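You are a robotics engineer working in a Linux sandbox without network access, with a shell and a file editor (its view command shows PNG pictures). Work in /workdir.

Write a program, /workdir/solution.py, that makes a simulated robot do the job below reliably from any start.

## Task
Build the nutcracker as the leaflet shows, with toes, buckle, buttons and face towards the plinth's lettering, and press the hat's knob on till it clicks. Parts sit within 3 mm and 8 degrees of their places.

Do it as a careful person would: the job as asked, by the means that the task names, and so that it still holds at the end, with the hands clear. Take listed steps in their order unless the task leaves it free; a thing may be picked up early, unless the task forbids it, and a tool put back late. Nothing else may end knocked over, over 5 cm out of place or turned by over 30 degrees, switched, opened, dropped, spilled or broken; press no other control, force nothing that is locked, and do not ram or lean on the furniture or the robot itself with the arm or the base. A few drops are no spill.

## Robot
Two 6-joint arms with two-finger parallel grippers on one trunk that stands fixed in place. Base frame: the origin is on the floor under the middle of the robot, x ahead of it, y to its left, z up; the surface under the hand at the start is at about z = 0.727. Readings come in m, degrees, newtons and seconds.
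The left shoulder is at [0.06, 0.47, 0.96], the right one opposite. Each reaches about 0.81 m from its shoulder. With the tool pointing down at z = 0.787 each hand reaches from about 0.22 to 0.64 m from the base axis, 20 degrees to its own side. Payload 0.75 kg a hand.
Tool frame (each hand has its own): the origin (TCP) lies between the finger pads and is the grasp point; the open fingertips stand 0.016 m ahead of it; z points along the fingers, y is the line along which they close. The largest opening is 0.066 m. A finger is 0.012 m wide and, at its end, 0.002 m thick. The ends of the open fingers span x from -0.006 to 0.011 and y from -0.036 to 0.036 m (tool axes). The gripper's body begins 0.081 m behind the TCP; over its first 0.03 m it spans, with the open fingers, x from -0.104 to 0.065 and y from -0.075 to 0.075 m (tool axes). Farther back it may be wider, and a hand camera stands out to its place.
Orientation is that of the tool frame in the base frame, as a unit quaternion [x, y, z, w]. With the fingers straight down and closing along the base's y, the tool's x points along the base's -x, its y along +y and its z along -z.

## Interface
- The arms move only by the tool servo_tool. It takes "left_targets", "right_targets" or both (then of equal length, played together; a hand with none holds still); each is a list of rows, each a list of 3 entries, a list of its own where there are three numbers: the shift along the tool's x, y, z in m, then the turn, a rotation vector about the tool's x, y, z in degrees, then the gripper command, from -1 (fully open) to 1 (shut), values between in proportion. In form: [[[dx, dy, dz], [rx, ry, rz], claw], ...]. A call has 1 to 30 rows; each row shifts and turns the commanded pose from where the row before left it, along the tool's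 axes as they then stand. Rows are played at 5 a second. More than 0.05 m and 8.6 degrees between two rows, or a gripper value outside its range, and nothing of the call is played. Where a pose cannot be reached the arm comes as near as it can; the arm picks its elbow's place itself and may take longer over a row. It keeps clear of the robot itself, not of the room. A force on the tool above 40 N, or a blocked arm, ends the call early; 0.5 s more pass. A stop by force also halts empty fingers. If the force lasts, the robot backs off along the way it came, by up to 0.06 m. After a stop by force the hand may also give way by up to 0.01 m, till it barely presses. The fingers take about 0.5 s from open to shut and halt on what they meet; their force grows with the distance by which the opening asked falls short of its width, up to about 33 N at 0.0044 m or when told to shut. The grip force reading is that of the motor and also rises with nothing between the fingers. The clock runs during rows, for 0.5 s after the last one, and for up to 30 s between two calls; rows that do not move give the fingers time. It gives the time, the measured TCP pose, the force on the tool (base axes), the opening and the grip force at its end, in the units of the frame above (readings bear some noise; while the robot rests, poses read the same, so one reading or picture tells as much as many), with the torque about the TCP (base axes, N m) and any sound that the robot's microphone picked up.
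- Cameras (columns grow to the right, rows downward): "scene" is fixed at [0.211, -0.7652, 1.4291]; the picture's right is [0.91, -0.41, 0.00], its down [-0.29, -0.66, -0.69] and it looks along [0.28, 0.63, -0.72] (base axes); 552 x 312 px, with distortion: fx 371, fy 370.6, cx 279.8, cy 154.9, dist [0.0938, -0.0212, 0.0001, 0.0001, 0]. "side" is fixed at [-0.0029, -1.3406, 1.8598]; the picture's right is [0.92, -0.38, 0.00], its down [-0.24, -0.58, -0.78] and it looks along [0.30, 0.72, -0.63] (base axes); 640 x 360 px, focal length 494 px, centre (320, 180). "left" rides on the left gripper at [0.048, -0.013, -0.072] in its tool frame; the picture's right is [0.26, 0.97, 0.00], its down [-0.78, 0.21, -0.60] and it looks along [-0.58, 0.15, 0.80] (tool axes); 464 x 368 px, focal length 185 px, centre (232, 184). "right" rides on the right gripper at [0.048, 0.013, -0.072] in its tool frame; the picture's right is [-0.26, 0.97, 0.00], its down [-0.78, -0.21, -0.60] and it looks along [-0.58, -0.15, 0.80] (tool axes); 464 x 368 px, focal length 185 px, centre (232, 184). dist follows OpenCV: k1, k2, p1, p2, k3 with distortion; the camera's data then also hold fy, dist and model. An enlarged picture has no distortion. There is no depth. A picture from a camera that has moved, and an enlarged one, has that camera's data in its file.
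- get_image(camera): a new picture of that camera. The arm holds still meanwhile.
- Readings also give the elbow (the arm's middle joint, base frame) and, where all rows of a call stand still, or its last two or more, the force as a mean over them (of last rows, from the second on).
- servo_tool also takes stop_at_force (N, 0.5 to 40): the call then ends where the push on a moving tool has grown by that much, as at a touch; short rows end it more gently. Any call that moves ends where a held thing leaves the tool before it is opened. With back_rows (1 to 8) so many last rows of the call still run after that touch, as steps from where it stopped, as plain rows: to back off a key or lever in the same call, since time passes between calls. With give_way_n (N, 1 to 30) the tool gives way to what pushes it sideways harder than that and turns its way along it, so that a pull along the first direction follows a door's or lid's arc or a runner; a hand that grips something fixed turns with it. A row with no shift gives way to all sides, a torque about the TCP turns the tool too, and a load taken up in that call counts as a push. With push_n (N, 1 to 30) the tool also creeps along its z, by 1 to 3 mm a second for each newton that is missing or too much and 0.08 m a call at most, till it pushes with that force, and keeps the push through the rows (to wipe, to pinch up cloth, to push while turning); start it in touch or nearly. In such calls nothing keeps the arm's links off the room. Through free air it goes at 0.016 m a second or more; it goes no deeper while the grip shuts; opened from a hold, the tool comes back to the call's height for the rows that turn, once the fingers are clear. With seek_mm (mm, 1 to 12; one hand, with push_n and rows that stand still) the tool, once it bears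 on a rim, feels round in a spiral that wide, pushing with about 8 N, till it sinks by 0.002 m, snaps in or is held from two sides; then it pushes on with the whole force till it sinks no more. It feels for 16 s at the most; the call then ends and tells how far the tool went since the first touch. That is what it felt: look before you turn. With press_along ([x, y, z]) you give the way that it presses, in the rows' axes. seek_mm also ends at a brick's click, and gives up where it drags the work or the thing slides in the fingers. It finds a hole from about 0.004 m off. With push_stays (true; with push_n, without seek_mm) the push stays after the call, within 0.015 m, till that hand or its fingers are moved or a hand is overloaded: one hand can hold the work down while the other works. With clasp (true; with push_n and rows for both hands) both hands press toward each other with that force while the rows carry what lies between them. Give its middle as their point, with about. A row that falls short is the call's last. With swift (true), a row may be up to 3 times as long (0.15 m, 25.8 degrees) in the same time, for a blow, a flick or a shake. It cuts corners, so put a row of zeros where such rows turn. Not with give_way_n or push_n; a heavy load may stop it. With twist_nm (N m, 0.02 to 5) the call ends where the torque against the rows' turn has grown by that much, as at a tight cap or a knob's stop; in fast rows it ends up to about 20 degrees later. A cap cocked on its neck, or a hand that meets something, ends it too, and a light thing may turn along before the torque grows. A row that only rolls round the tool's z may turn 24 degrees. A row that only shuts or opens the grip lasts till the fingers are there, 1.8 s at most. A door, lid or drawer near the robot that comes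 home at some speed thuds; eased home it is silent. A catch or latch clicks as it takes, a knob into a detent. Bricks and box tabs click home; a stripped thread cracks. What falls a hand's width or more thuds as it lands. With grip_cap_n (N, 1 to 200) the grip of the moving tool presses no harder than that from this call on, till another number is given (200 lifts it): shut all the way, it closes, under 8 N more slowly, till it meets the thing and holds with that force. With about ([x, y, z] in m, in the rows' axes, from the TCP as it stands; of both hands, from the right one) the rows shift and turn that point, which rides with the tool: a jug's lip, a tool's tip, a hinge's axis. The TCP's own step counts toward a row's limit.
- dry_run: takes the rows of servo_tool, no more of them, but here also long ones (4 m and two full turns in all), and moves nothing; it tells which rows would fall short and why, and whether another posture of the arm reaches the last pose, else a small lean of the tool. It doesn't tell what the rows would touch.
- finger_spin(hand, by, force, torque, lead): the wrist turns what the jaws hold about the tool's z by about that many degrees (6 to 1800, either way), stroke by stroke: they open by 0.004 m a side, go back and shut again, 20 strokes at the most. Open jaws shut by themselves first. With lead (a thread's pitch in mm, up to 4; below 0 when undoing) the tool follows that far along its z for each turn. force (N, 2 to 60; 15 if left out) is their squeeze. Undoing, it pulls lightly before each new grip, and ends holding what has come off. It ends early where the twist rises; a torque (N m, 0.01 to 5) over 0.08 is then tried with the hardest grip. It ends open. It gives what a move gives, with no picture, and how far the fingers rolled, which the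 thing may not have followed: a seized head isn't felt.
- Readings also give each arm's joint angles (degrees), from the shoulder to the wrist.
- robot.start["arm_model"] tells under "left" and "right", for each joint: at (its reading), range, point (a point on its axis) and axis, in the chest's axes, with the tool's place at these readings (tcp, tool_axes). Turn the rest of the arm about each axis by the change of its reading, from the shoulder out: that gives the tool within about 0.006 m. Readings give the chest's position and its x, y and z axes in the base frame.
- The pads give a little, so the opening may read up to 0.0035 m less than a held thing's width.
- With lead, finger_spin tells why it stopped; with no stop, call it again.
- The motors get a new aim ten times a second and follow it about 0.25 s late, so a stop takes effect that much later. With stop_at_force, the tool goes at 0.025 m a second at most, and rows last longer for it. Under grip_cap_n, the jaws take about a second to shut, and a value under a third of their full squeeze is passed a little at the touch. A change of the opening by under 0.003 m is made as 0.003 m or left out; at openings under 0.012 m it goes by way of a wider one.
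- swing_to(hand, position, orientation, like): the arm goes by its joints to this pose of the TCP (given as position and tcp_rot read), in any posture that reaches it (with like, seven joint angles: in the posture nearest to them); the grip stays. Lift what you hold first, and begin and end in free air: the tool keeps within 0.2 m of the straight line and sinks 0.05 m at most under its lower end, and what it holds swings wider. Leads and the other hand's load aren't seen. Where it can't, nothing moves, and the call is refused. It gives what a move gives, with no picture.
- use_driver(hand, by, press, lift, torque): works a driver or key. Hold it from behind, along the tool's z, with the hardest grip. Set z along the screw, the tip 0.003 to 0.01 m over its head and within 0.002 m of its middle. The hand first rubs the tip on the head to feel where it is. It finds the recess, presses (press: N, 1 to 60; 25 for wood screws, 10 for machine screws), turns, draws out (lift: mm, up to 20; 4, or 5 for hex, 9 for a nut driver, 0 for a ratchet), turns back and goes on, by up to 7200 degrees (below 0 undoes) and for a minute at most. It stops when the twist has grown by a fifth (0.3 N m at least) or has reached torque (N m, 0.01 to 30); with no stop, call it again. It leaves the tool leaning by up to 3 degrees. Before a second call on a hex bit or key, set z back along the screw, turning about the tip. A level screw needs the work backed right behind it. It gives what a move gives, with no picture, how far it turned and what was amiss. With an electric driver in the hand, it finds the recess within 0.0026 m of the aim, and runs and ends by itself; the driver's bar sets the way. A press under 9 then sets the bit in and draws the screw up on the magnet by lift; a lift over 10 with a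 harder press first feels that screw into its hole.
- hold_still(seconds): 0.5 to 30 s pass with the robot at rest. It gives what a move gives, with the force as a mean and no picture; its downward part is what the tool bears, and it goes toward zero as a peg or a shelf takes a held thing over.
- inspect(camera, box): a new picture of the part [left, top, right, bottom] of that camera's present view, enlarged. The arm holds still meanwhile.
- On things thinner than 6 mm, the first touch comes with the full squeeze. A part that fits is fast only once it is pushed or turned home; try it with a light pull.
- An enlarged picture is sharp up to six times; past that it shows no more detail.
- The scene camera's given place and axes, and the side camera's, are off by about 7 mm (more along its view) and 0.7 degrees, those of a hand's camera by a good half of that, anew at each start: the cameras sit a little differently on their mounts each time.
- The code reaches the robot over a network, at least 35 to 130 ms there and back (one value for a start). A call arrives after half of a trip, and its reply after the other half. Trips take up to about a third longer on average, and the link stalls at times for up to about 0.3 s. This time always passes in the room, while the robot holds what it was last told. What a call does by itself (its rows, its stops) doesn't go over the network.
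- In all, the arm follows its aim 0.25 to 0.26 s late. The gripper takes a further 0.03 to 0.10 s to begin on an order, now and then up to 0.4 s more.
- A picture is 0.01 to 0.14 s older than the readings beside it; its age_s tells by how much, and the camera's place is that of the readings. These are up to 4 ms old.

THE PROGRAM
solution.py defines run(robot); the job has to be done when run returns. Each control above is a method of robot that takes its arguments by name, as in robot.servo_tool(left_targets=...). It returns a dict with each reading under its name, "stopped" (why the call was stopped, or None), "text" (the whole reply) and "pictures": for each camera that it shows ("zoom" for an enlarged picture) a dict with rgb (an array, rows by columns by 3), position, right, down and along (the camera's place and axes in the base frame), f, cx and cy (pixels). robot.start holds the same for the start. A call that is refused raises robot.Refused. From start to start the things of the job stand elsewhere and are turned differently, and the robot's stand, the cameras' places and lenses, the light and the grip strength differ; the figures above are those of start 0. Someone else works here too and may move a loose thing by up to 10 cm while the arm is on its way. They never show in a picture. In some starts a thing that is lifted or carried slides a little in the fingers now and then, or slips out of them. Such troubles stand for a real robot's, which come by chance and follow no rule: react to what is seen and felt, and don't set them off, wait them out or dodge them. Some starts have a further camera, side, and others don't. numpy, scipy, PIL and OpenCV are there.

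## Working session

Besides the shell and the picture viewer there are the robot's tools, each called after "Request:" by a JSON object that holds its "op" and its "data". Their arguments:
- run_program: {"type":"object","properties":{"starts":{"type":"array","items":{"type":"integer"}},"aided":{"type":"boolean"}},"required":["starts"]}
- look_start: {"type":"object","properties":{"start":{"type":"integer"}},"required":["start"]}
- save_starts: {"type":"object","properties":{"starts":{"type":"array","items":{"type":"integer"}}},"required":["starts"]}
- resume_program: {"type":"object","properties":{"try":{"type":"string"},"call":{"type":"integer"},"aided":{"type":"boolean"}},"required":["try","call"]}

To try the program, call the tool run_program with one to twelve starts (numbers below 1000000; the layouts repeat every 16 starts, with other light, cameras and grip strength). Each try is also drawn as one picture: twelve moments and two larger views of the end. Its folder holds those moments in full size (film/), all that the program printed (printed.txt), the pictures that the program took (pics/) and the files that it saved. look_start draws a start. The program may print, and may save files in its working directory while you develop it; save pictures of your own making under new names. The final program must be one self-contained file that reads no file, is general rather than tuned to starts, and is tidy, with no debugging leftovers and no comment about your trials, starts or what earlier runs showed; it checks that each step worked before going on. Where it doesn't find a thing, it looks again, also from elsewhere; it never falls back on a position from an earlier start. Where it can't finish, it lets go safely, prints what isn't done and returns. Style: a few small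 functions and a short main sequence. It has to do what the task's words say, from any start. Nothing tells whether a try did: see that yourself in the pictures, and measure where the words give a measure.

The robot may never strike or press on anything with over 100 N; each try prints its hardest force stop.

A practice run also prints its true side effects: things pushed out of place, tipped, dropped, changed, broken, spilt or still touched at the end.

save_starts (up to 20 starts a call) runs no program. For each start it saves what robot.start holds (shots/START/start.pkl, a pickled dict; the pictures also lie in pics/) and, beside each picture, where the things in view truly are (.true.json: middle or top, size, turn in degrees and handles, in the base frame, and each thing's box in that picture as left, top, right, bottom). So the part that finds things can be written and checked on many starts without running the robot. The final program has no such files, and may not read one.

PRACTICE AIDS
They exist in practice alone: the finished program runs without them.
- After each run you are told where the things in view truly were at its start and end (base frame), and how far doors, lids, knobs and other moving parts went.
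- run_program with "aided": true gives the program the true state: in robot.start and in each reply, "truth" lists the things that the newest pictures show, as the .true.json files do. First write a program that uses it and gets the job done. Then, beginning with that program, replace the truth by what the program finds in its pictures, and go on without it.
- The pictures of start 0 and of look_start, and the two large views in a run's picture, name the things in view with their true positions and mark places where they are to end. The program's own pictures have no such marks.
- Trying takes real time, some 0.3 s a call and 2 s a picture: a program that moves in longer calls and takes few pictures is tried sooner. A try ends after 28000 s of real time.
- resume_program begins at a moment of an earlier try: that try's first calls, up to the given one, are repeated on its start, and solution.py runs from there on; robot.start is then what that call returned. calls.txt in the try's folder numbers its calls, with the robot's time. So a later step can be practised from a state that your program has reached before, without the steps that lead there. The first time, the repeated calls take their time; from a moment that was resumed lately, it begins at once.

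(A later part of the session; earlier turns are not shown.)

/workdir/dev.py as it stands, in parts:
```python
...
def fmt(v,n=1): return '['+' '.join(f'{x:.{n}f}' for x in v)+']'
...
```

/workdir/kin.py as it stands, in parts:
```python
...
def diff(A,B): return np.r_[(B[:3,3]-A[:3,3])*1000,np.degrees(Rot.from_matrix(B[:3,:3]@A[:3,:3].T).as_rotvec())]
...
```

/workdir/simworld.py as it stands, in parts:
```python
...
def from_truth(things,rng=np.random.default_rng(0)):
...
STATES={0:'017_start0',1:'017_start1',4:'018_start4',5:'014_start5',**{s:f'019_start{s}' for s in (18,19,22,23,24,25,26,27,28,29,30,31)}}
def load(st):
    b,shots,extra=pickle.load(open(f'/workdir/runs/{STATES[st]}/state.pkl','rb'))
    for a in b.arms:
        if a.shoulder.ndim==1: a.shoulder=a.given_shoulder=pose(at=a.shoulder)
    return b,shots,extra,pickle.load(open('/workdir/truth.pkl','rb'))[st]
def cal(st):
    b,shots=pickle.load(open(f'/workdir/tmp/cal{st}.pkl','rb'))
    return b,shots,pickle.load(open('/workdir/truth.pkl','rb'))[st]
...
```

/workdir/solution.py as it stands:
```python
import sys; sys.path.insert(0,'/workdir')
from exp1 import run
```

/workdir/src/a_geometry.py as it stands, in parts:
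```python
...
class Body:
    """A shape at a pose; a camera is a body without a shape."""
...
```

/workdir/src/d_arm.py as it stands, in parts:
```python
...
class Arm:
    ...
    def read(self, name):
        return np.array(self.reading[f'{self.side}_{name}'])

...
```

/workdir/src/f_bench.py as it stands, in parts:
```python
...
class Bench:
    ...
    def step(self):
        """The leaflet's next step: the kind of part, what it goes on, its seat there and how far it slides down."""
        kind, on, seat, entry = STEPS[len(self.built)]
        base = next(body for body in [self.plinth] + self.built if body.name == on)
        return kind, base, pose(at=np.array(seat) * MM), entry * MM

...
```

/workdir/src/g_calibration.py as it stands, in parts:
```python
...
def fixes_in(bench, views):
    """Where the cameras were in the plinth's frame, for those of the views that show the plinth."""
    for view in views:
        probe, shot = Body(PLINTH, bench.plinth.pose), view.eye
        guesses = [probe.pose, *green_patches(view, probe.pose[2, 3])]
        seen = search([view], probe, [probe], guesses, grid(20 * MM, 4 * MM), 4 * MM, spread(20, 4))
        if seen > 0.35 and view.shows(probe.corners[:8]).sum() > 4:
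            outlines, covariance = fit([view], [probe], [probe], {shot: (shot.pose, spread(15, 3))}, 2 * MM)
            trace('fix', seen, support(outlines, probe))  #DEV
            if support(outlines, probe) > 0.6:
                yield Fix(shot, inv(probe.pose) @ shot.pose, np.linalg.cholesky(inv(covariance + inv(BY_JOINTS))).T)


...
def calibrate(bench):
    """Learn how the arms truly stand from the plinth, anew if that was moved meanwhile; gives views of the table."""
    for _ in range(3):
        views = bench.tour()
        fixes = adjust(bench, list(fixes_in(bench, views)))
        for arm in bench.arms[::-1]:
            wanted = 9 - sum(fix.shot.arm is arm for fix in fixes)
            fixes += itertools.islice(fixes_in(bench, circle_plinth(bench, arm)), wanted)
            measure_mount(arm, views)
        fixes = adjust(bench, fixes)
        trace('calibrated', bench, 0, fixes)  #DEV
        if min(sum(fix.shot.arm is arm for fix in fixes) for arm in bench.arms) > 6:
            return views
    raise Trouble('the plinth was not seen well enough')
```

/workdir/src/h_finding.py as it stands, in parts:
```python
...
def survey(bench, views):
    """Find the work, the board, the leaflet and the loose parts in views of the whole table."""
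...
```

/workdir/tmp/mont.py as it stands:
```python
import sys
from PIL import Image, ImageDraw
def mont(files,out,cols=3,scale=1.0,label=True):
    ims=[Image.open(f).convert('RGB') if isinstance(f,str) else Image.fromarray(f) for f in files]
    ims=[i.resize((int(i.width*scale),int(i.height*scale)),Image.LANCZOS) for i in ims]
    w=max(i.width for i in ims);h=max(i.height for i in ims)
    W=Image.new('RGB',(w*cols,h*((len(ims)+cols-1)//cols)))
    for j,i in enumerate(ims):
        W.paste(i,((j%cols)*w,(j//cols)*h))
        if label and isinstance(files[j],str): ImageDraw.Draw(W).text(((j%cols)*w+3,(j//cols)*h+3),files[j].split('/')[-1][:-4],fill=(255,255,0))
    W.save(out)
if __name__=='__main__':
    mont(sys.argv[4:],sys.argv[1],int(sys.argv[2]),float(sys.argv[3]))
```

```bash
cd /workdir && cat src/h_finding.py src/i_handling.py src/j_main.py
```

```text
# ---------------------------------------------------------------- finding things

RESTING = spread(10, 10, 3, 6, 6, 20)
LEVEL = spread(20, 20, 0.3, 0.1, 0.1, 5)
SEEN = 0.27  # the least rating of a fit that is believed


@functools.cache
def restings(kind):
    """The ways in which a part can rest with its middle over the origin, upright first, each in all its turns."""
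    shape, ways = SHAPES[kind], []
    faces = ConvexHull(shape.corners - shape.middle).equations
    for down in [-Z, X, Z] + [-X, Y, -Y] * (kind in KEYED):
        *down, depth = faces[(faces[:, :3] @ down / faces[:, 3]).argmin()]
        T = pose(Rotation.align_vectors(-Z, down)[0].as_matrix(), -depth * Z) @ pose(at=-shape.middle)
        ways.append(TURNS[::2 if kind in KEYED or abs(down[2]) < 0.9 else 36] @ T)
    return ways


def overlay(views, images, points, scene):
    """For each view, its image's values at a grid of points, masked where these are hidden."""
    layers = []
    for view, image in zip(views, images):
        (pixels, depth), seen = view.project(points), view.shows(points)
        seen[seen] = view.cast(scene, pixels[seen])[0] * depth[seen] < 1
        hidden = cv2.dilate(np.uint8(~seen), np.ones((5, 5)))
        values = np.atleast_3d(sample(image, pixels))
        layers.append(np.ma.array(values, mask=hidden[..., None] + 0 * values))
    return np.ma.stack(layers)


def find_work(bench, views):
    """Find the plinth again, with what is built on it."""
    before = bench.plinth.pose
    seen = search(views, bench.plinth, [bench.plinth] + bench.built, before @ spin(Z, np.arange(-30, 31, 10) * DEG),
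                  grid(0.16, 6 * MM, (X, Y)), 5 * MM, LEVEL)
    found, bench.plinth.pose = bench.plinth.pose, before
    trace('work', seen, fmt(offset(before, found)[:3] * 1000))  #DEV
    if seen < SEEN:
        raise Trouble('the plinth is not to be seen')
    bench.shift_work(found @ inv(before))


def find_furnishings(bench, views):
    """Find the board under the plinth and the leaflet behind it, in a picture of the table as from above."""
    level = bench.plinth.pose[2, 3] - 6 * MM
    points = np.array(block(range(1000, 100, -3), range(750, -750, -3), (level / MM,))).reshape(300, 500, 3) * MM
    rgb = np.ma.median(overlay(views, [view.smooth for view in views], points, [STAND]), 0)
    rgb = rgb.data[tuple(ndimage.distance_transform_edt(rgb.mask[..., 0], return_indices=True)[1])]
    warmth = np.clip(np.log((rgb[..., :1] + 10) / (rgb[..., 2:] + 10)), 0.15, 0.8)
    rgb = 150 + warmth * [80, 0, -80]
    above = View(dict(rgb=rgb, f=1 / MM, cx=250, cy=150), Body(None, pose(-np.c_[Y, X, Z], (0.55, 0, level + 3))))
    board, lip = bench.board, Body(slab('white', (-210, 210), (0, 100), (0, 10), 5), None)
    search([above], board, [board, bench.table], pose(at=bench.plinth.pose[:3, 3]) @ spin(Z, np.arange(-180, 0, 4) * DEG),
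           grid(0.18, 12 * MM, (X, Y)), 10 * MM, LEVEL)
    priors = {board: (board.pose, LEVEL), **{view.eye: (view.eye.expected, spread(1.5, 0.3)) for view in views}}
    fit(views, [board, bench.plinth], [board, bench.table, bench.plinth] + bench.built, priors, 6 * MM)
    behind = [board.pose @ pose(Z * turn * DEG, (x, 0.3, -12 * MM)) for turn in range(-40, 41, 5) for x in (-0.22, 0, 0.22)]
    seen = search([above], lip, [lip, bench.table], behind, grid(0.17, 12 * MM, (X, Y)), 10 * MM, LEVEL)
    trace('furnishings', above, board, lip, seen)  #DEV
    bench.fixtures = [STAND, Body(LEAFLET, lip.pose)]


def bumps(bench, views):
    """Points on and around the board at which the views agree that something small stands out, the plainest first."""
    points = np.array(block(range(-520, 521, 4), range(-240, 301, 4), (6,))).reshape(261, -1, 3) * MM
    points, solid = apply(bench.board.pose, points), [bench.plinth] + bench.fixtures + bench.built
    points[room(points, [bench.plinth]) < 0] += 30 * MM * Z
    blobs = [cv2.blur(sum(cv2.cornerMinEigenVal(colour, 21) for colour in cv2.split(view.smooth)), (11, 11))
             for view in views]
    layers = np.ma.log(overlay(views, blobs, points, solid)[..., 0] / 3e-5 + 1)
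    strength = ndimage.gaussian_filter((layers.sum(0) / (layers.count(0) + 0.5)).filled(0), 2)
    strength -= 0.7 * ndimage.grey_opening(strength, 32)
    trace('bump', strength)  #DEV
    peaks = (strength == ndimage.maximum_filter(strength, 7)) & (strength > 0.7)
    return points[peaks][np.argsort(-strength[peaks])][:45]


def clear_views(bench, views, point):
    """The pieces around a point of the views that show it from near and from aside."""
    def hindrance(view):
        near = point + grid(20 * MM, 20 * MM) + 20 * MM * Z
        pixels, depth = view.project(near)
        hidden = (view.cast(bench.scene()[2:], pixels)[0] * depth > 1) | ~view.shows(near)
        return depth.mean() + hidden.mean() + 0.4 * unit(view.eye.pose[:3, 3] - point)[2] ** 6

    return [view.around(point, 0.11) for view in sorted(views, key=hindrance)[:3] if view.shows(point)]


def orient(views, part, scene, eyes=()):
    """Fit a part again in all its turns about its own axis, and end for end if it lies; rates the fit."""
    turns, length = TURNS[::2 if part.name in KEYED else 36], part.shape.corners[:, 2].max()
    if abs(part.pose[2, 2]) < 0.5:
        turns = np.vstack([turns, pose(X * np.pi, length * Z) @ turns])
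    return search(views, part, scene, part.pose @ turns, grid(4.5 * MM, 1.5 * MM), 1.2 * MM, RESTING, eyes)


def try_kind(bench, views, point, kind, upright):
    """A part of that kind, upright or not, as it best explains the views near a point; and how well it does."""
    part, place = Body(SHAPES[kind], None, kind), pose(at=point - 6 * MM * Z)
    scene = [body for body in bench.scene() if room(point, [body]) < 0.08] + [part]
    size, (standing, *others) = part.shape.radius, restings(kind)
    shifts = grid(12 * MM + 0.45 * size, 2.5 * MM + 0.06 * size, (X, Y))
    shifts = np.vstack([shifts - drop * MM * Z for drop in (0, 6, 12)])
    local = apply(inv(bench.board.pose), point)
    for axis in np.flatnonzero(np.abs(np.abs(local) - BOARD.half)[:2] < size):
        others.append(spin(np.cross(Z, bench.board.pose[:3, axis]), np.sign(local[axis]) * 20 * DEG) @ standing)
    poses = place @ (standing if upright else np.vstack(others))
    rating = search(views, part, scene, poses, shifts, 1.5 * MM + 0.04 * size, RESTING)
    return orient(views, part, scene) if rating > SEEN else rating, part


def best_kit(bench, found, least):
    """The best rated of the found parts, as many of each kind as are not built in yet, and the kinds that lack."""
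    parts, lacking = [], collections.Counter(step[0] for step in STEPS[len(bench.built):])
    for rating, part in sorted(found, key=lambda pair: -pair[0]):
        if rating > least and lacking[part.name] and room(part.middle, parts) > 0.6 * part.shape.half.min():
            parts.append(part)
            lacking[part.name] -= 1
    return parts, list(+lacking)


def survey(bench, views):
    """Find the work, the board, the leaflet and the loose parts in views of the whole table."""
    find_work(bench, views)
    find_furnishings(bench, views)
    bench.loose, found, (_, base, seat, _) = [], [], bench.step
    points = [*bumps(bench, views), apply(base.pose @ seat, 8 * MM * Z)]
    for upright, (rank, point) in itertools.product((True, False), enumerate(points)):
        sure, lacking = best_kit(bench, found, np.interp(rank, (10, 24), (0.5, 0.39)))
        if lacking and room(point, sure) > 8 * MM:
            pieces = clear_views(bench, views, point)
            found += [try_kind(bench, pieces, point, kind, upright) for kind in lacking]
    bench.loose = best_kit(bench, found, SEEN)[0]
    trace('survey', bench, views, found)  #DEV


def examine(bench, part):
    """Look closely at a loose part from two sides, first at its front or its end."""
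    arm, views = min(bench.arms, key=lambda arm: norm(arm.shoulder[:3, 3] - part.middle)), []
    bench.travel(bench.other(arm), PARK)
    arm.opening = OPEN
    for along in (part.pose[:3, 1 if part.name in KEYED else 2], None):
        views.append(bench.face(arm, [part], part.corners, views, along).close_up(part.corners, 20 * MM))
    before = part.pose  #DEV
    search(views, part, bench.scene(), [part.pose], grid(14 * MM, 2 * MM), 2 * MM, RESTING)
    seen = orient(views, part, bench.scene(), [views[1].eye])
    trace('observe', 'examine', views, bench.scene(), [part], [before], [seen])  #DEV
    if seen < 1.3 * SEEN:
        raise Trouble(f'the {part.name} is not where it was seen')


# ---------------------------------------------------------------- taking and putting down

def see_resting(bench, arm, part, reach):
    """Measure where a part rests before the fingers."""
    views = [bench.shoot(arm).close_up(part.corners)]
    before = part.pose  #DEV
    seen = search(views, part, bench.scene(), [part.pose], grid(reach, MM, (X, Y)), 1.5 * MM, spread(10, 10, 0.5, 1, 1, 5))
    trace('observe', 'resting', views, bench.scene(), [part], [before], [seen])  #DEV
    if seen < SEEN:
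        raise Trouble(f'the {part.name} is no longer in its place')


def see_held(bench, arm, views):
    """Measure how a part sits in the fingers, where it may have slid and turned; rates the fit."""
    part, tool = arm.held, arm.pose
    axes = np.kron(np.eye(2), tool[:3, :3])
    poses = list(tool @ spin(Y, np.array([0, -15, 15]) * DEG) @ inv(tool) @ part.pose)
    poses += list(part.pose @ spin(Z, np.array([-15, 15]) * DEG)) * (part.name in KEYED)
    seen = search(views, part, bench.scene(), poses, grid(12 * MM, MM, tool[:3, [0, 2]].T), MM,
                  axes @ spread(3, 1, 3, 8, 8, 8) @ axes.T, [view.eye for view in views[1:]])
    arm.in_hand = inv(tool) @ part.pose
    return seen


def clasp(arm, part):
    arm.held, arm.in_hand = part, inv(arm.pose) @ part.pose
    arm.grip(arm.opening)
    trace('grip', arm.opening - GAP, arm.read('grip_width'), arm.read('grasp_force'))  #DEV


def unclasp(arm):
    arm.held = None
    arm.grip(arm.read('grip_width') + 1.7 * GAP)


def lift_clear(bench, arm):
    """Raise the held part till it is clear of everything, pegs included."""
    start, balls = arm.pose, carried(arm.held.pose, arm.held.shape.balls)
    height = next((h for h in np.arange(0, 0.13, 0.01) if clearance(balls + [0, 0, h, 0], bench.scene(arm.held)) > 15 * MM), 0)
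    arm.slide(raised(start, height + 10 * MM), 10 * MM)


def back_off(arm):
    arm.slide(arm.pose @ pose(at=-BACK * Z))


def take(bench, arm, part, grasp, width):
    arm.opening = min(width + GAP, OPEN)
    bench.travel(bench.other(arm), PARK)
    bench.travel(arm, arm.inverse(part.pose @ grasp @ pose(at=-BACK * Z)))
    see_resting(bench, arm, part, 12 * MM)
    arm.slide(part.pose @ grasp @ pose(at=-0.8 * BACK * Z))
    arm.slide(part.pose @ grasp, 10 * MM)
    see_resting(bench, arm, part, 4 * MM)
    arm.settle(part.pose @ grasp, MM)
    arm.taken_at = arm.pose, part.corners[:, 2].min()
    clasp(arm, part)
    lift_clear(bench, arm)


def can_hold(bench, arm, places):
    """Whether the arm can hold its part at each of the poses, with room for the hand."""
    joints = arm.inverse(places @ inv(arm.in_hand))
    hand = arm.balls(joints, arm.opening)[..., :-len(arm.held.shape.balls), :]
    return (slack(joints) > -2 * DEG) & (clearance(hand, bench.scene(arm.held)) > -MM)


def put_down(bench, arm, places):
    """Set the held part down in the first of the poses that suits its grip, or else where it was taken."""
    part = arm.held
    views = [bench.shoot(arm).close_up(part.corners)]
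    before = part.pose  #DEV
    seen = see_held(bench, arm, views)
    trace('observe', 'held', views, bench.scene(), [part], [before], [seen])  #DEV
    suited = places[can_hold(bench, arm, places) & can_hold(bench, arm, raised(places, LIFT))]
    tool, ground = (suited[0] @ inv(arm.in_hand), bench.board.pose[2, 3]) if len(suited) else arm.taken_at
    tool = raised(tool, ground - apply(tool @ arm.in_hand, part.shape.corners)[:, 2].min())
    bench.travel(arm, arm.inverse(raised(tool, LIFT)))
    arm.slide(raised(tool, 4 * MM), 10 * MM)
    arm.move(arm.inverse(raised(tool, -2 * MM)), pace=0.3, learning=0)
    unclasp(arm)
    back_off(arm)


# ---------------------------------------------------------------- fitting a part

def sight(bench, arm, part, base):
    """Measure a part and what it goes on together, with both cameras; the rest of the work shifts with the latter."""
    shots, before, steady = [bench.shoot(arm), bench.shoot(bench.other(arm))], base.pose, spread(2, 2, 0.7, 0.3, 0.3, 2)
    of_part, of_base = ([shot.close_up(body.corners) for shot in shots] for body in (part, base))
    was = [part.pose, base.pose]  #DEV
    seen = [search(of_base, base, bench.scene(), [before], grid(12 * MM, MM, (X, Y)), 1.5 * MM, steady, shots[1:]),
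            see_held(bench, arm, of_part) if arm.held else orient(of_part, part, bench.scene(), shots[1:])]
    priors = {part: (part.pose, spread(2, 3)), base: (base.pose, steady), shots[1]: (shots[1].pose, spread(1, 0.2))}
    fit(of_part + of_base, [part, base], bench.scene(), priors, 1.5 * MM)
    trace('observe', 'sight', of_part + of_base, bench.scene(), [part, base], was, seen[::-1])  #DEV
    found, base.pose = base.pose, before
    if min(seen) < SEEN:
        raise Trouble(f'the {part.name} or the {base.name} is not where it should be')
    bench.shift_work(moved(before, offset(before, found) * [1, 1, 1, 0, 0, base is bench.plinth]) @ inv(before))
    base.pose, arm.in_hand = found, inv(arm.pose) @ part.pose


def over(arm, place, height):
    """The tool pose that holds the part at a height over a place."""
    return place @ pose(at=height * Z) @ inv(arm.in_hand)


def height_over(arm, place):
    return (inv(place) @ arm.held.pose)[2, 3]


def push_home(arm, place):
    """Ease the held part down to its place, stirring it where it sticks."""
    stalls = 0
    while (height := height_over(arm, place)) > 0.5 * MM and stalls < 3:
        arm.move(arm.inverse(over(arm, place, max(height - 6 * MM, -2 * MM))), pace=0.3, learning=0)
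        trace('step', 'down', arm, place)  #DEV
        if height_over(arm, place) < 1.8 * MM:
            break
        if height_over(arm, place) > height - 2 * MM:
            arm.press(over(arm, place, height_over(arm, place)), 2 + stalls, (1 + stalls) * MM)
            trace('step', 'stir', arm, place)  #DEV
        stalls = stalls + 1 if height_over(arm, place) > height - MM else 0


def press_on(arm):
    """Press the held part down ever harder till it clicks, keeping the figure from leaning."""
    start, aside = arm.pose, np.zeros(3)
    for force in range(2, 28, 2):
        if 'snap' in arm.sounds:
            break
        arm.press(start, force, aside=aside)
        aside += 0.7 * offset(arm.pose, start)[:3] * [1, 1, 0]
        trace('press', force, fmt(offset(start, arm.pose)[:3] * 1000), fmt(arm.read('wrist_force')))  #DEV


def thread(bench, arm, base, seat, entry):
    """Bring the held part over its seat, under the other arm's camera, and slide it down."""
    part = arm.held
    bench.travel(arm, arm.inverse(over(arm, base.pose @ seat, entry + HOVER)))
    points = np.vstack([part.corners, apply(base.pose @ seat, part.shape.corners)])
    bench.face(bench.other(arm), [part, base], points, [bench.shoot(arm).frame])
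    sight(bench, arm, part, base)
    for _ in range(5):
        if not can_hold(bench, arm, np.array([raised(base.pose @ seat, height) for height in (0, entry)])).all():
            break
        arm.slide(over(arm, base.pose @ seat, entry + 14 * MM), 6 * MM)
        arm.slide(over(arm, base.pose @ seat, entry + 9 * MM), 7 * MM)
        sight(bench, arm, part, base)
        for height in (5, 2):
            arm.slide(over(arm, base.pose @ seat, entry + height * MM))
            trace('step', 'near', arm, base.pose @ seat)  #DEV
        push_home(arm, base.pose @ seat)
        if height_over(arm, base.pose @ seat) < entry - 4 * MM:
            return
        arm.slide(over(arm, base.pose @ seat, entry + HOVER))
    raise Trouble(f'the {part.name} does not go onto the {base.name}')


def sits(part, place):
    miss = offset(pose(), inv(place) @ part.pose) * [1, 1, 1, 1, 1, part.name in KEYED]
    trace('SITS', part.name, fmt(miss * np.repeat([1000, 57.3], 3)))  #DEV
    return norm(miss[:3]) < 2.2 * MM and norm(miss[3:]) < 4.5 * DEG


def mount(bench, arm, base, seat, entry):
    """Fit the held part, let go and check it; grip and set it again while it does not sit."""
    part, arm.sounds = arm.held, ''
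    thread(bench, arm, base, seat, entry)
    for _ in range(4):
        if part.name == 'knob':
            press_on(arm)
        arm.press(arm.pose, 0)
        unclasp(arm)
        sight(bench, arm, part, base)
        if sits(part, base.pose @ seat) and (part.name != 'knob' or 'snap' in arm.sounds):
            bench.loose.remove(part)
            bench.built.append(part)
            return back_off(arm)
        clasp(arm, part)
        arm.slide(over(arm, base.pose @ seat, height_over(arm, base.pose @ seat) + 2 * MM), 5 * MM)
        push_home(arm, base.pose @ seat)
    raise Trouble(f'the {part.name} does not sit in its place')


# ---------------------------------------------------------------- the job

def add_part(bench):
    """Do the leaflet's next step, by way of places on the board where the part is gripped anew."""
    kind, base, seat, entry = bench.step
    parts = [part for part in bench.loose if part.name == kind]
    if not parts:
        raise Trouble(f'no {kind} is to be seen')
    part = min(parts, key=lambda part: norm(part.middle - bench.plinth.middle))
    for _ in range(5):
        examine(bench, part)
        arm, grasp, width, place, home = bench.plan(part, base.pose @ seat, entry)
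        take(bench, arm, part, grasp, width)
        if home:
            return mount(bench, arm, base, inv(base.pose) @ place, entry)
        put_down(bench, arm, np.array([place, *bench.stands(part)]))
    raise Trouble(f'the {kind} keeps ending up badly')


def clear_hands(bench):
    """Put down whatever is held and take both hands away."""
    for arm in sorted(bench.arms, key=lambda arm: arm.held is not None):
        if arm.held:
            lift_clear(bench, arm)
            put_down(bench, arm, bench.stands(arm.held))
        elif clearance(arm.balls(arm.joints, arm.opening), bench.scene()) < 15 * MM:
            back_off(arm)
        bench.travel(arm, PARK)


def build(bench):
    """Work through the leaflet; after any trouble, clear the hands and look over the table again."""
    survey(bench, calibrate(bench))
    troubles, lost = collections.Counter(), False
    while len(bench.built) < len(STEPS) and troubles[len(bench.built)] < 5:
        try:
            if lost:
                clear_hands(bench)
                survey(bench, bench.tour())
                lost = False
            add_part(bench)
        except Trouble as trouble:
            print(f'Trouble: {trouble}.')
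            troubles[len(bench.built)] += 1
            lost = True


def run(robot):
    bench = Bench(robot)
    for stage in (build, clear_hands, clear_hands):
        try:
            stage(bench)
        except (Trouble, robot.Refused) as trouble:
            print(f'Stopped: {trouble}.')
    left = [step[0] for step in STEPS[len(bench.built):]]
    print(f'Not fitted: {", ".join(left)}.' if left else 'The nutcracker is built and its knob has clicked.')
```

```bash
cd /workdir && cat tmp/f9.py && cat simworld.py && cat tmp/short.py && cat exp1.py | head -40 && cat py
```

```text
from simworld import *
HOOK['furnishings']=HOOK['bump']=lambda *a:0; HOOK['survey']=lambda b,v,f:globals().update(F=f)
for st in map(int,sys.argv[1:]):
    b,views,tr=cal(st); t0=time.time(); L,pl,bo=from_truth(tr); survey(b,views); C=b.board.pose@inv(bo.pose); R={p:r for r,p in F}; out=[]; left=list(b.loose); ims=[]
    for q in L:
        m=apply(C,q.middle); p=min([p for p in left if p.name==q.name],key=lambda p:norm(p.middle-m),default=None)
        if p is None or norm(p.middle-m)>.02: out.append(f'{q.name.upper()}-MISSED'); ims+=[draw(v.around(m,.05),bodies=b.loose,scene=b.scene(),scale=2) for v in clear_views(b,views,m)]; continue
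        left.remove(p); tilt=np.degrees(np.arccos(p.pose[2,2])-np.arccos(q.pose[2,2])); yaw=kin.diff(C@q.pose,p.pose)[5] if q.name in KEYED and q.pose[2,2]>.99 else 0
        out.append(f'{p.name[:2]}{R[p]*100:.0f}'+(f'(d{norm(p.middle-m)*1000:.0f})' if norm(p.middle-m)>.004 else '')+(f'(t{tilt:.0f})' if abs(tilt)>6 else '')+(f'(y{yaw:.0f})' if abs(yaw)>8 else ''))
    for p in left: out.append(f'EXTRA-{p.name}{R[p]*100:.0f}'); ims+=[draw(v.around(p.middle,.05),bodies=[p],scene=b.scene(),scale=2) for v in clear_views(b,views,p.middle)]
    pickle.dump(ims,open(f'tmp/ims{st}.pkl','wb')); pickle.dump((b,views),open(f'tmp/cal{st}.pkl','wb'))
    print(st,*out,f'{time.time()-t0:.0f}s',flush=True)
from dev import *
class Fake:
    def __init__(s,st): s.start=pickle.load(open(f'/workdir/shots/{st}/start.pkl','rb'))
def from_truth(things,rng=np.random.default_rng(0)):
    B=[]
    for t in things:
        n=t['name'].split()[-1]
        if n in SHAPES:
            S=SHAPES[n]; T=tpose(t)@pose(at=-S.middle*[1,1,0])
            if t['tilt']>60:
                T=pose(Z*rng.uniform(0,6.28),t['centre'])@spin(Y,np.pi/2)@spin(Z,np.pi*rng.integers(2))@pose(at=-S.middle)
            elif t['tilt']: T=pose(Z*t['yaw']*DEG,t['centre'])@pose(at=-S.middle); T=moved(T,np.r_[0,0,0.004,0,0.4,0])
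            B.append(Body(S,T,n))
        elif n=='plinth': pl=Body(PLINTH,tpose(t),n)
        elif n=='board': bo=Body(BOARD,tpose(t)@pose(at=Z*.012),n)
    return B,pl,bo
STATES={0:'017_start0',1:'017_start1',4:'018_start4',5:'014_start5',**{s:f'019_start{s}' for s in (18,19,22,23,24,25,26,27,28,29,30,31)}}
def load(st):
    b,shots,extra=pickle.load(open(f'/workdir/runs/{STATES[st]}/state.pkl','rb'))
    for a in b.arms:
        if a.shoulder.ndim==1: a.shoulder=a.given_shoulder=pose(at=a.shoulder)
    return b,shots,extra,pickle.load(open('/workdir/truth.pkl','rb'))[st]
def cal(st):
    b,shots=pickle.load(open(f'/workdir/tmp/cal{st}.pkl','rb'))
    return b,shots,pickle.load(open('/workdir/truth.pkl','rb'))[st]
import json
def pic(f):
    d=json.load(open(f[:-4]+'.json')); d['rgb']=cv2.imread(f)[...,::-1].copy(); return d
def stitch(s):
    u,v=np.meshgrid(np.arange(928.),np.arange(736.)); out=np.zeros((736,928,3),np.uint8)
    for t in s.views:
        px=(np.dstack([u,v])-[463.5,367.5])*t.f/(2*s.whole.f)+t.centre; ok=((px>-0.6)&(px<t.size-0.4)).all(2)
        out[ok]=cv2.remap(t.rgb,px.astype(np.float32),None,cv2.INTER_CUBIC,None,cv2.BORDER_REPLICATE)[ok]
    out=join(*[join(h[:,:464],h[:,464:],1) for h in (out[:368],out[368:])],0)
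    V=View(dict(rgb=out,f=2*s.whole.f,cx=464,cy=368),s); s.frame=s.arm.lens.through(s); s.views=s.whole=None; return V
import sys
L=open(sys.argv[1]+'/printed.txt').read().splitlines()
for i,l in enumerate(L):
    if l.startswith('  down') and 1<i<len(L)-1 and L[i-1].startswith('  down') and L[i+1].startswith('  down'): continue
    print(l[:170])
import sys; sys.path.insert(0,'/workdir')
from simworld import *
def save(b,name,*more):
    r=b.arms[0].robot; R=[a.reading for a in b.arms]
    for a in b.arms: a.robot=None; a.reading={k:v for k,v in a.reading.items() if k!='pictures'}
    pickle.dump((b,*more),open(name,'wb'))
    for a,x in zip(b.arms,R): a.robot=r; a.reading=x
def run(robot):
    b=Bench(robot); calibrate(b); shots=[]
    for s in b.tour():
        w,h=s.whole.size; s.views=[s.enlarge([x*w,y*h,(x+.55)*w,(y+.55)*h]) for x in (0,.45) for y in (0,.45)]; shots.append(s)
    b.travel(b.arms[1],PARK)
    save(b,'state.pkl',shots,robot.get_image(camera='scene')['truth']); print('cpu',time.process_time())
#!/bin/bash
OPENBLAS_NUM_THREADS=1 PYTHONPATH=$PYTHONPATH:/workdir exec python3 "$@"
```

```bash
cd /workdir && cat > devrun.py <<'EOF'
import sys; sys.path.insert(0,'/workdir')
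import dev
from dev import *
class Counted:
    def __init__(s,robot,n=0): s.robot,s.n,s.start,s.Refused,s.pics=robot,n,robot.start,robot.Refused,0
    def servo_tool(s,**k): s.n+=1; return s.robot.servo_tool(**k)
    def inspect(s,**k): s.n+=1; s.pics+=1; return s.robot.inspect(**k)
def save(b,name,*more):
    r=b.arms[0].robot; R=[a.reading for a in b.arms]
    for a in b.arms: a.robot=None; a.reading={k:v for k,v in a.reading.items() if k!='pictures'}
    pickle.dump((b,*more),open(name,'wb'))
    for a,x in zip(b.arms,R): a.robot=r; a.reading=x
def restore(f):
    b,*more=pickle.load(open(f,'rb'))
    for p in b.loose+b.built: p.shape=SHAPES[p.name]
    b.plinth.shape=PLINTH; b.fixtures[0]=STAND
    return (b,*more)
def run(robot):
    R=Counted(robot); t0=time.time(); add0,survey0=dev.add_part,dev.survey
    def add(b):
        save(b,f'state{R.n}.pkl'); print(f'== {len(b.built)} {b.step[0]} call {R.n} pics {R.pics} t {max(a.reading["time"] for a in b.arms):.0f} cpu {time.process_time():.0f} wall {time.time()-t0:.0f}',flush=True)
        if len(b.built)>=STOP[0]: raise SystemExit
        add0(b)
    def sur(b,views):
        save(b,f'survey{R.n}.pkl',views); survey0(b,views)
    dev.add_part,dev.survey=add,sur; STOP=[99]
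    if robot.start['time']>1:
        f,*stop=open('/workdir/resume.txt').read().split(); b=restore(f)[0]; R.n=int(f.split('state')[-1][:-4]); STOP=[int(x) for x in stop] or STOP
        for a in b.arms: a.robot=R
        dev.Bench,B0=(lambda r:(setattr(dev,'Bench',B0),b)[1]),dev.Bench; dev.calibrate=lambda b:None
        dev.survey=lambda b,v:v and sur(b,v)
    try: dev.run(R)
    except SystemExit: pass
    print(f'== end call {R.n} pics {R.pics} cpu {time.process_time():.0f} wall {time.time()-t0:.0f}')
EOF
echo "import sys; sys.path.insert(0,'/workdir')
from devrun import run" > solution.py
sed -i 's/; pickle.dump((b,views),open(f.tmp\/cal{st}.pkl.,.wb.))//' tmp/f9.py
cat > tmp/fixcal.py <<'EOF'
from simworld import *
for st in STATES:
    b,views,tr=cal(st)
    b.plinth.shape=PLINTH; b.board.shape=BOARD
    for p in b.loose: p.shape=SHAPES[p.name]
    b.fixtures=[STAND]+[Body(LEAFLET,f.pose) for f in b.fixtures[1:]]
    for a in b.arms: a.sounds,a.taken_at='',None
    pickle.dump((b,views),open(f'tmp/cal{st}.pkl','wb'))
EOF
./py tmp/fixcal.py; (./py tmp/f9.py 0 5 & ./py tmp/f9.py 30 18; wait)
```

```text
work 0.684 [-0.0 0.0 0.0]
work 0.632 [-0.0 -0.0 -0.0]
0 bo70 le65 bo78 le71 sk69 ch70(y180) ar61 ar67 he42(y-14) ha48 dr54 kn59(d6)(t-79) 30s
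work 0.697 [-0.0 -0.0 0.0]
30 bo49 le55 bo67 le54 sk50(y180) ch66 ar57 ar56 he51 ha63 dr44 kn47 61s
work 0.692 [-0.0 -0.0 0.0]
5 bo64 le58 bo69 le73 sk59 ch66(y180) ar65 ar59 he52 ha50 dr52 kn54 45s
18 bo67 le72 bo56(d8) le70 sk64(d5) ch63 ar64 ar61 he65 ha60 dr52 kn58 33s
```

Request:
{"op": "run_program", "data": {"starts": [4]}}

```text
start 4: the program ran to its end; ended at 187 s after 90 calls; force stops 0; side effects: none; picture: runs/021_start4/film.png
truly, at the start (base frame, m): green plinth middle [0.393, 0.0, 0.806], turned 3.0 degrees; black boot middle [0.277, 0.145, 0.764], turned 130.0 degrees; white leg middle [0.377, 0.155, 0.763], turned 170.0 degrees; black boot middle [0.232, 0.254, 0.764], turned -166.0 degrees; white leg middle [0.561, -0.053, 0.763], turned 159.0 degrees; belted coat skirt middle [0.427, 0.218, 0.761], turned -82.0 degrees; red chest middle [0.573, -0.175, 0.777], turned -87.0 degrees; red arm middle [0.44, -0.362, 0.77], turned 8.0 degrees; red arm middle [0.614, -0.329, 0.77], turned -135.0 degrees; painted head middle [0.456, -0.181, 0.769], turned 88.0 degrees; tall black hat middle [0.529, 0.035, 0.768], turned 30.0 degrees; blue drum middle [0.306, 0.292, 0.761], turned -133.0 degrees; gold hat knob middle [0.399, -0.21, 0.755], turned -82.0 degrees; grey project board middle [0.413, 0.014, 0.737], turned -82.0 degrees; nutcracker leaflet middle [0.807, -0.126, 0.864], turned -67.0 degrees
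truly, at the end (base frame, m): green plinth middle [0.393, 0.0, 0.806], turned 3.0 degrees; black boot middle [0.277, 0.145, 0.764], turned 130.0 degrees; white leg middle [0.377, 0.155, 0.763], turned 170.0 degrees; black boot middle [0.232, 0.254, 0.764], turned -166.0 degrees; white leg middle [0.561, -0.053, 0.763], turned 159.0 degrees; belted coat skirt middle [0.427, 0.218, 0.761], turned -82.0 degrees; red chest middle [0.573, -0.175, 0.777], turned -87.0 degrees; red arm middle [0.44, -0.362, 0.77], turned 8.0 degrees; red arm middle [0.614, -0.329, 0.77], turned -135.0 degrees; painted head middle [0.456, -0.181, 0.769], turned 88.0 degrees; tall black hat middle [0.529, 0.035, 0.768], turned 30.0 degrees; blue drum middle [0.306, 0.292, 0.761], turned -133.0 degrees; gold hat knob middle [0.399, -0.21, 0.755], turned -82.0 degrees
calibrated 0.0 18 of 19 sup [0.61 0.84] [-0.2 -0.1 -0.1 1.7 -1.5 -0.3][0.5 -0.6 0.5 -0.1 0.2 0.0] [0.2 0.1 -0.2 -2.6 0.8 -1.7][-0.5 0.6 -0.5 -0.3 -0.0 0.0] t 136.7
work 0.126 [1.4 30.7 -0.9]
Stopped: the plinth is not to be seen.
Not fitted: boot, boot, leg, leg, skirt, chest, arm, arm, head, hat, knob, drum.
== end call 90 pics 50 cpu 10 wall 115
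```

```bash
cd /workdir && python3 - <<'EOF'
import re
f='src/g_calibration.py'; s=open(f).read()
s=s.replace("""> 6:
            return views""","""> 6:
            for view in views:
                view.eye.pose = view.eye.expected
            return views""")
open(f,'w').write(s)
EOF
cat > tmp/s1.py <<'EOF'
from devrun import *
from simworld import from_truth
b,views=restore(sys.argv[1]); st=int(sys.argv[1].split('start')[1].split('/')[0])
for v in views: v.eye.pose=v.eye.expected
survey(b,views)
if st<32:
  L,pl,bo=from_truth(pickle.load(open('/workdir/truth.pkl','rb'))[st]); print(fmt(kin.diff(pl.pose,b.plinth.pose)),fmt(kin.diff(bo.pose,b.board.pose)))
  for q in L: print(q.name,min(round(norm(p.middle-q.middle)*1000) for p in b.loose if p.name==q.name),end='; ')
if len(sys.argv)>2: save(b,sys.argv[2])
EOF
./py tmp/s1.py runs/021_start4/survey88.pkl runs/021_start4/state88.pkl || ls runs/021_start4; tail -4 runs/021_start4/calls.txt | cut -c1-150
```

```text
calls.txt
film
film.png
pics
printed.txt
solution.py
survey89.pkl
87 172.0 s servo_tool
88 177.8 s servo_tool
89 177.9 s inspect
90 187.3 s servo_toolTraceback (most recent call last):
  File "/workdir/tmp/s1.py", line 3, in <module>
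    b,views=restore(sys.argv[1]); st=int(sys.argv[1].split('start')[1].split('/')[0])
            ~~~~~~~^^^^^^^^^^^^^
  File "/workdir/devrun.py", line 14, in restore
    b,*more=pickle.load(open(f,'rb'))
                        ~~~~^^^^^^^^
FileNotFoundError: [Errno 2] No such file or directory: 'runs/021_start4/survey88.pkl'
```

```bash
cd /workdir && ./py tmp/s1.py runs/021_start4/survey89.pkl runs/021_start4/state89.pkl && echo "/workdir/runs/021_start4/state89.pkl" > resume.txt
```

```text
work 0.659 [-0.0 0.1 0.1]
survey knob67 chest64 leg64 arm64 boot58 hat57 skirt55 head53 arm52 boot52 drum45 leg42(t91) cpu 22
[2.2 -4.0 -1.0 0.0 0.0 -0.4] [2.7 -4.3 -1.3 0.1 -0.1 -0.6]
boot 5; leg 5; boot 5; leg 268; skirt 6; chest 6; arm 5; arm 7; head 7; hat 6; drum 6; knob 5; 
```

Request:
{"op": "resume_program", "data": {"try": "021_start4", "call": 89}}

```text
start 4: the program ran to its end; ended at 1740 s after 882 calls; force stops 0; side effects: none; picture: runs/022_start4/film.png
truly, at the start (base frame, m): green plinth middle [0.393, 0.0, 0.806], turned 3.0 degrees; black boot middle [0.277, 0.145, 0.764], turned 130.0 degrees; white leg middle [0.377, 0.155, 0.763], turned 170.0 degrees; black boot middle [0.232, 0.254, 0.764], turned -166.0 degrees; white leg middle [0.561, -0.053, 0.763], turned 159.0 degrees; belted coat skirt middle [0.427, 0.218, 0.761], turned -82.0 degrees; red chest middle [0.573, -0.175, 0.777], turned -87.0 degrees; red arm middle [0.44, -0.362, 0.77], turned 8.0 degrees; red arm middle [0.614, -0.329, 0.77], turned -135.0 degrees; painted head middle [0.456, -0.181, 0.769], turned 88.0 degrees; tall black hat middle [0.529, 0.035, 0.768], turned 30.0 degrees; blue drum middle [0.306, 0.292, 0.761], turned -133.0 degrees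; gold hat knob middle [0.399, -0.21, 0.755], turned -82.0 degrees; grey project board middle [0.413, 0.014, 0.737], turned -82.0 degrees; nutcracker leaflet middle [0.807, -0.126, 0.864], turned -67.0 degrees
truly, at the end (base frame, m): green plinth middle [0.385, -0.009, 0.806], turned -8.0 degrees; black boot middle [0.371, -0.005, 0.794], turned -7.0 degrees; white leg middle [0.372, 0.002, 0.835], turned 99.0 degrees; black boot middle [0.399, -0.009, 0.794], turned -9.0 degrees; white leg middle [0.602, -0.092, 0.742], turned -92.0 degrees; belted coat skirt middle [0.351, 0.249, 0.761], turned -75.0 degrees; red chest middle [0.575, -0.18, 0.777], turned -88.0 degrees; red arm middle [0.44, -0.362, 0.77], turned 8.0 degrees; red arm middle [0.614, -0.329, 0.77], turned -135.0 degrees; painted head middle [0.456, -0.181, 0.769], turned 88.0 degrees; tall black hat middle [0.532, 0.036, 0.768], turned 29.0 degrees; blue drum middle [0.306, 0.292, 0.761], turned -133.0 degrees; gold hat knob middle [0.399, -0.21, 0.755], turned -82.0 degrees
 [0.0 0.3 -0.4 -0.4 0.5 0.0] 
grip 0.023 0.0213 33.2
obs29 sight leg:0.68 [-0.2 -0.1 0.3 -0.1 -0.3 -0.0] plinth:0.60 [0.6 -0.2 -0.4 -0.1 -0.0 0.1] 
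obs30 sight leg:0.72 [-0.0 0.0 0.0 0.0 0.1 0.0] plinth:0.63 [-0.2 0.4 -0.1 -0.0 0.0 -0.1] 
  near [-0.5 0.5 57.2 0.1 -0.0 -0.1] F [3 -6 -1]
  near [0.1 -0.1 54.6 -0.0 0.0 0.0] F [-1 2 2]
  down [0.6 -0.7 51.5 -0.1 0.1 0.0] F [-0 -0 6]
  down [0.1 -0.1 46.5 -0.1 0.2 0.0] F [0 -1 1]
  down [-0.0 -0.1 41.8 -0.1 0.2 0.0] F [1 -1 1]
  down [-0.0 -0.1 37.2 -0.1 0.2 0.1] F [1 -1 1]
  down [0.3 -0.3 31.7 -0.0 0.1 0.1] F [-1 -0 3]
  down [0.2 -0.2 27.2 -0.0 0.1 0.1] F [0 0 1]
  down [0.2 0.0 22.9 -0.0 0.1 0.1] F [1 -1 3]
  down [0.1 -0.3 18.0 0.0 0.2 0.1] F [0 -0 1]
  down [0.1 -0.4 12.9 0.0 0.2 0.1] F [0 -0 1]
  down [0.1 -0.2 7.0 0.0 0.2 0.2] F [-1 -0 2]
  down [0.1 -0.3 2.0 -0.0 0.1 0.3] F [0 -1 2]
  down [0.3 -0.4 0.5 -0.0 0.1 0.2] F [-1 2 4]
obs31 sight leg:0.70 [-0.3 0.1 -0.2 0.1 0.1 -0.0] plinth:0.66 [-0.2 -0.2 0.3 0.1 0.0 -0.1] 
SITS leg [0.2 0.2 0.0 -0.2 0.1 0.0]
== 3 leg call 685 pics 234 t 1159 cpu 110 wall 1170
obs32 examine leg:0.76 [-0.1 -0.2 0.9 0.5 0.7 0.0] alt [0.00]
plan leg:R30(1.2) home
obs33 resting leg:0.78 [-0.5 -0.4 -0.6 -0.2 -0.1 -0.0] 
obs34 resting leg:0.76 [0.1 0.0 -0.0 -0.4 0.5 -0.0] 
Trouble: the leg is not in the fingers.
work 0.609 [0.5 -0.7 0.1]
survey knob64 chest63 arm62 hat59 head58 arm58 leg49(t93) skirt48 drum39 cpu 142
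== 3 leg call 773 pics 278 t 1291 cpu 142 wall 1308
obs35 examine leg:0.72 [-40.3 1.2 -1.7 7.4 14.6 -178.2] alt [0.72]
Trouble: no grasp takes the leg to its place.
work 0.636 [-0.2 0.0 -0.1]
survey knob71 chest63 arm61 hat58 leg58(t87) head54 skirt53 arm51 drum42 cpu 171
== 3 leg call 837 pics 320 t 1424 cpu 171 wall 1431
obs36 examine leg:0.68 [39.4 -2.1 1.4 5.0 -14.8 -179.1] alt [0.68]
Trouble: no grasp takes the leg to its place.
work 0.603 [0.0 0.3 0.0]
survey knob68 chest66 hat64 arm63 head61 skirt53 leg47(t87) arm46 drum43 cpu 206
== 3 leg call 900 pics 362 t 1550 cpu 206 wall 1557
obs37 examine leg:0.69 [39.4 -1.9 2.0 -5.9 13.5 178.7] alt [0.69]
Trouble: no grasp takes the leg to its place.
work 0.58 [0.0 -0.0 0.1]
survey knob69 chest65 hat64 arm63 head59 leg51(t92) arm48 skirt47 drum44 cpu 247
== 3 leg call 963 pics 404 t 1679 cpu 247 wall 1686
obs38 examine leg:0.62 [-0.6 -1.8 -0.4 0.1 1.2 -0.4] alt [0.62]
Trouble: no grasp takes the leg to its place.
Not fitted: leg, skirt, chest, arm, arm, head, hat, knob, drum.
== end call 971 pics 406 cpu 255 wall 1732
```

```bash
cd /workdir && ./py tmp/short.py runs/022_start4 | head -90
```

```text
== 0 boot call 89 pics 0 t 178 cpu 1 wall 0
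obs1 examine boot:0.57 [0.2 0.6 0.4 0.2 0.2 3.8] alt [0.54]
plan boot:L20f(0.6) home
obs2 resting boot:0.17 [-0.3 0.0 0.9 -0.0 -0.3 0.2] 
Trouble: the boot is no longer in its place.
work 0.59 [0.2 -0.0 0.1]
survey arm66 leg66 chest66 knob64 boot63 hat62 arm61 boot61 leg59 head58 skirt57 drum42 cpu 22
== 0 boot call 153 pics 43 t 274 cpu 22 wall 82
obs3 examine boot:0.55 [0.1 1.1 0.6 0.2 0.3 1.9] alt [0.47]
plan boot:L20f(0.6) home
obs4 resting boot:0.16 [-0.8 -0.5 0.7 -0.0 -0.0 1.0] 
Trouble: the boot is no longer in its place.
work 0.606 [-0.2 -0.4 -0.3]
survey chest66 knob66 head63 boot63 skirt63 hat63 leg62 arm60 boot58 leg57 arm55 drum47 cpu 43
== 0 boot call 220 pics 86 t 404 cpu 43 wall 177
obs5 examine boot:0.57 [0.2 1.7 0.8 0.0 0.1 -1.4] alt [0.56]
plan boot:L10f(0.6) home
obs6 resting boot:0.36 [0.5 -0.5 0.2 0.8 -1.4 2.6] 
obs7 resting boot:0.36 [0.9 -0.7 -0.5 -1.0 -1.3 1.2] 
grip 0.024 0.0237 33.2
obs8 sight boot:0.50 [1.2 0.2 0.6 1.7 -1.9 -0.4] plinth:0.47 [0.4 0.8 0.1 0.3 -0.3 -0.0] 
obs9 sight boot:0.46 [-0.0 -0.1 -0.0 -0.2 0.0 -2.8] plinth:0.48 [-0.2 -0.3 0.0 0.0 0.0 0.0] 
  near [-2.3 -1.2 97.3 -0.0 0.1 -0.4] F [-1 2 -0]
  near [0.1 -1.1 96.7 0.0 0.0 -0.1] F [-3 5 -0]
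  down [1.6 -0.9 93.9 -0.2 -0.2 0.1] F [2 -1 7]
  down [1.8 -0.3 80.8 -0.3 -0.5 0.1] F [0 -0 10]
  stir [0.3 1.2 77.4 0.4 0.1 0.4] F [-1 -0 1]
  down [0.9 -0.3 74.2 0.0 -0.2 0.2] F [-0 1 4]
  down [0.8 -0.5 73.5 -0.1 -0.2 0.1] F [-0 2 6]
  stir [0.6 0.2 71.3 0.0 -0.1 0.3] F [-1 1 1]
  down [0.3 0.1 67.5 0.0 0.0 0.1] F [1 1 2]
  down [0.7 -0.6 0.4 -0.0 0.1 0.2] F [1 1 2]
obs10 sight boot:0.42 [-1.0 0.3 0.2 0.0 0.7 -102.0] plinth:0.54 [0.6 -0.6 0.1 -0.0 -0.0 0.2] 
SITS boot [-0.7 0.2 0.3 -0.1 0.6 -102.0]
grip 0.031 0.0237 32.8
Trouble: the left arm was stopped: stopped in row 4 (left hand): the arm was blocked (hand on the other arm); the commanded pose is now the measured one.
obs11 held boot:0.40 [0.4 0.0 0.1 -0.3 -0.7 0.0] 
work 0.616 [-11.9 -9.5 0.1]
survey chest65 knob64 leg63 arm62 boot62 hat62 head58 leg56 skirt53 boot53 arm49 drum39 cpu 76
== 0 boot call 401 pics 143 t 689 cpu 76 wall 606
obs12 examine boot:0.57 [0.1 1.5 -0.1 0.8 0.6 2.7] alt [0.52]
plan boot:L20f(0.7) home
obs13 resting boot:0.14 [-0.3 -0.3 0.9 0.1 -0.4 0.3] 
Trouble: the boot is no longer in its place.
work 0.611 [0.0 -0.2 -0.3]
survey knob66 boot65 hat63 chest62 leg60 leg60 arm59 boot55 skirt55 head54 drum48 arm44 cpu 99
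== 0 boot call 470 pics 186 t 832 cpu 99 wall 721
obs14 examine boot:0.55 [0.3 1.3 0.4 0.9 0.1 -0.2] alt [0.49]
plan boot:L10f(0.7) home
obs15 resting boot:0.42 [0.2 0.4 0.6 0.2 -1.2 2.3] 
obs16 resting boot:0.41 [0.8 0.3 -0.1 0.0 1.4 -4.8] 
grip 0.024 0.0234 32.9
obs17 sight boot:0.49 [-0.2 -0.2 0.1 0.1 -0.0 4.5] plinth:0.48 [-0.1 0.7 0.1 0.2 0.1 0.2] 
obs18 sight boot:0.51 [0.1 0.0 0.1 0.0 -0.1 -0.3] plinth:0.45 [0.1 0.2 0.1 0.1 -0.1 -0.0] 
  near [0.6 1.5 100.3 0.1 -0.2 2.4] F [-2 3 0]
  near [-0.1 -0.8 97.4 -0.1 0.1 0.1] F [0 -1 1]
  down [0.4 -0.3 92.1 -0.4 -0.0 1.8] F [-0 0 2]
  down [0.9 -0.5 0.4 0.0 -0.1 0.2] F [-1 1 5]
obs19 sight boot:0.39 [-0.9 0.8 -0.1 0.5 0.4 -4.0] plinth:0.55 [0.7 -0.3 0.2 -0.1 -0.1 -0.3] 
SITS boot [-0.6 0.3 0.2 0.2 0.5 -1.5]
== 1 boot call 539 pics 202 t 954 cpu 103 wall 858
obs20 examine boot:0.64 [-1.1 1.0 -0.4 0.5 -0.4 -5.2] alt [0.59]
plan boot:L10(0.8) home
obs21 resting boot:0.54 [1.6 -0.9 1.3 0.0 0.0 4.9] 
obs22 resting boot:0.57 [-0.2 0.2 0.2 -0.0 0.2 0.6] 
grip 0.024 0.0229 32.9
obs23 sight boot:0.45 [0.9 0.8 6.5 0.2 -2.0 0.6] plinth:0.60 [-0.1 0.3 -0.4 -0.1 -0.0 -0.1] 
obs24 sight boot:0.46 [0.1 -0.0 -0.4 -0.1 0.1 0.1] plinth:0.62 [0.2 0.4 -0.2 0.2 -0.2 -0.2] 
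  near [-0.4 1.0 97.1 0.4 -0.1 0.1] F [5 -8 1]
  near [-0.8 -0.3 94.1 0.0 0.0 -0.3] F [7 -10 1]
  down [-0.3 -0.2 91.9 -0.0 -0.1 0.1] F [0 -0 3]
  down [1.1 -0.7 39.6 0.1 -0.2 0.3] F [3 -5 -0]
  stir [-0.2 1.5 34.6 0.5 0.3 0.4] F [-1 1 -0]
  down [0.8 0.7 30.4 0.1 -0.1 0.3] F [0 -0 2]
  down [1.5 -0.5 5.6 0.1 -0.2 -0.0] F [1 -4 0]
  stir [0.2 2.6 1.8 0.8 0.3 0.4] F [-2 3 2]
  down [1.2 -0.0 0.7 0.0 -0.0 0.0] F [3 -4 3]
obs25 sight boot:0.31 [0.5 -0.1 -0.4 -0.3 0.2 1.8] plinth:0.69 [1.2 0.1 0.5 -0.1 0.3 0.3] 
SITS boot [0.7 0.1 0.1 0.1 -0.1 1.7]
== 2 leg call 625 pics 218 t 1081 cpu 106 wall 1072
obs26 examine leg:0.75 [-0.6 -0.3 0.2 -0.6 0.4 0.0] alt [0.00]
plan leg:L20(0.6) home
obs27 resting leg:0.75 [-0.4 0.2 0.3 0.1 0.0 0.0] 
obs28 resting leg:0.55 [0.0 0.3 -0.4 -0.4 0.5 0.0] 
grip 0.023 0.0213 33.2
obs29 sight leg:0.68 [-0.2 -0.1 0.3 -0.1 -0.3 -0.0] plinth:0.60 [0.6 -0.2 -0.4 -0.1 -0.0 0.1] 
obs30 sight leg:0.72 [-0.0 0.0 0.0 0.0 0.1 0.0] plinth:0.63 [-0.2 0.4 -0.1 -0.0 0.0 -0.1] 
  near [-0.5 0.5 57.2 0.1 -0.0 -0.1] F [3 -6 -1]
  near [0.1 -0.1 54.6 -0.0 0.0 0.0] F [-1 2 2]
  down [0.6 -0.7 51.5 -0.1 0.1 0.0] F [-0 -0 6]
```

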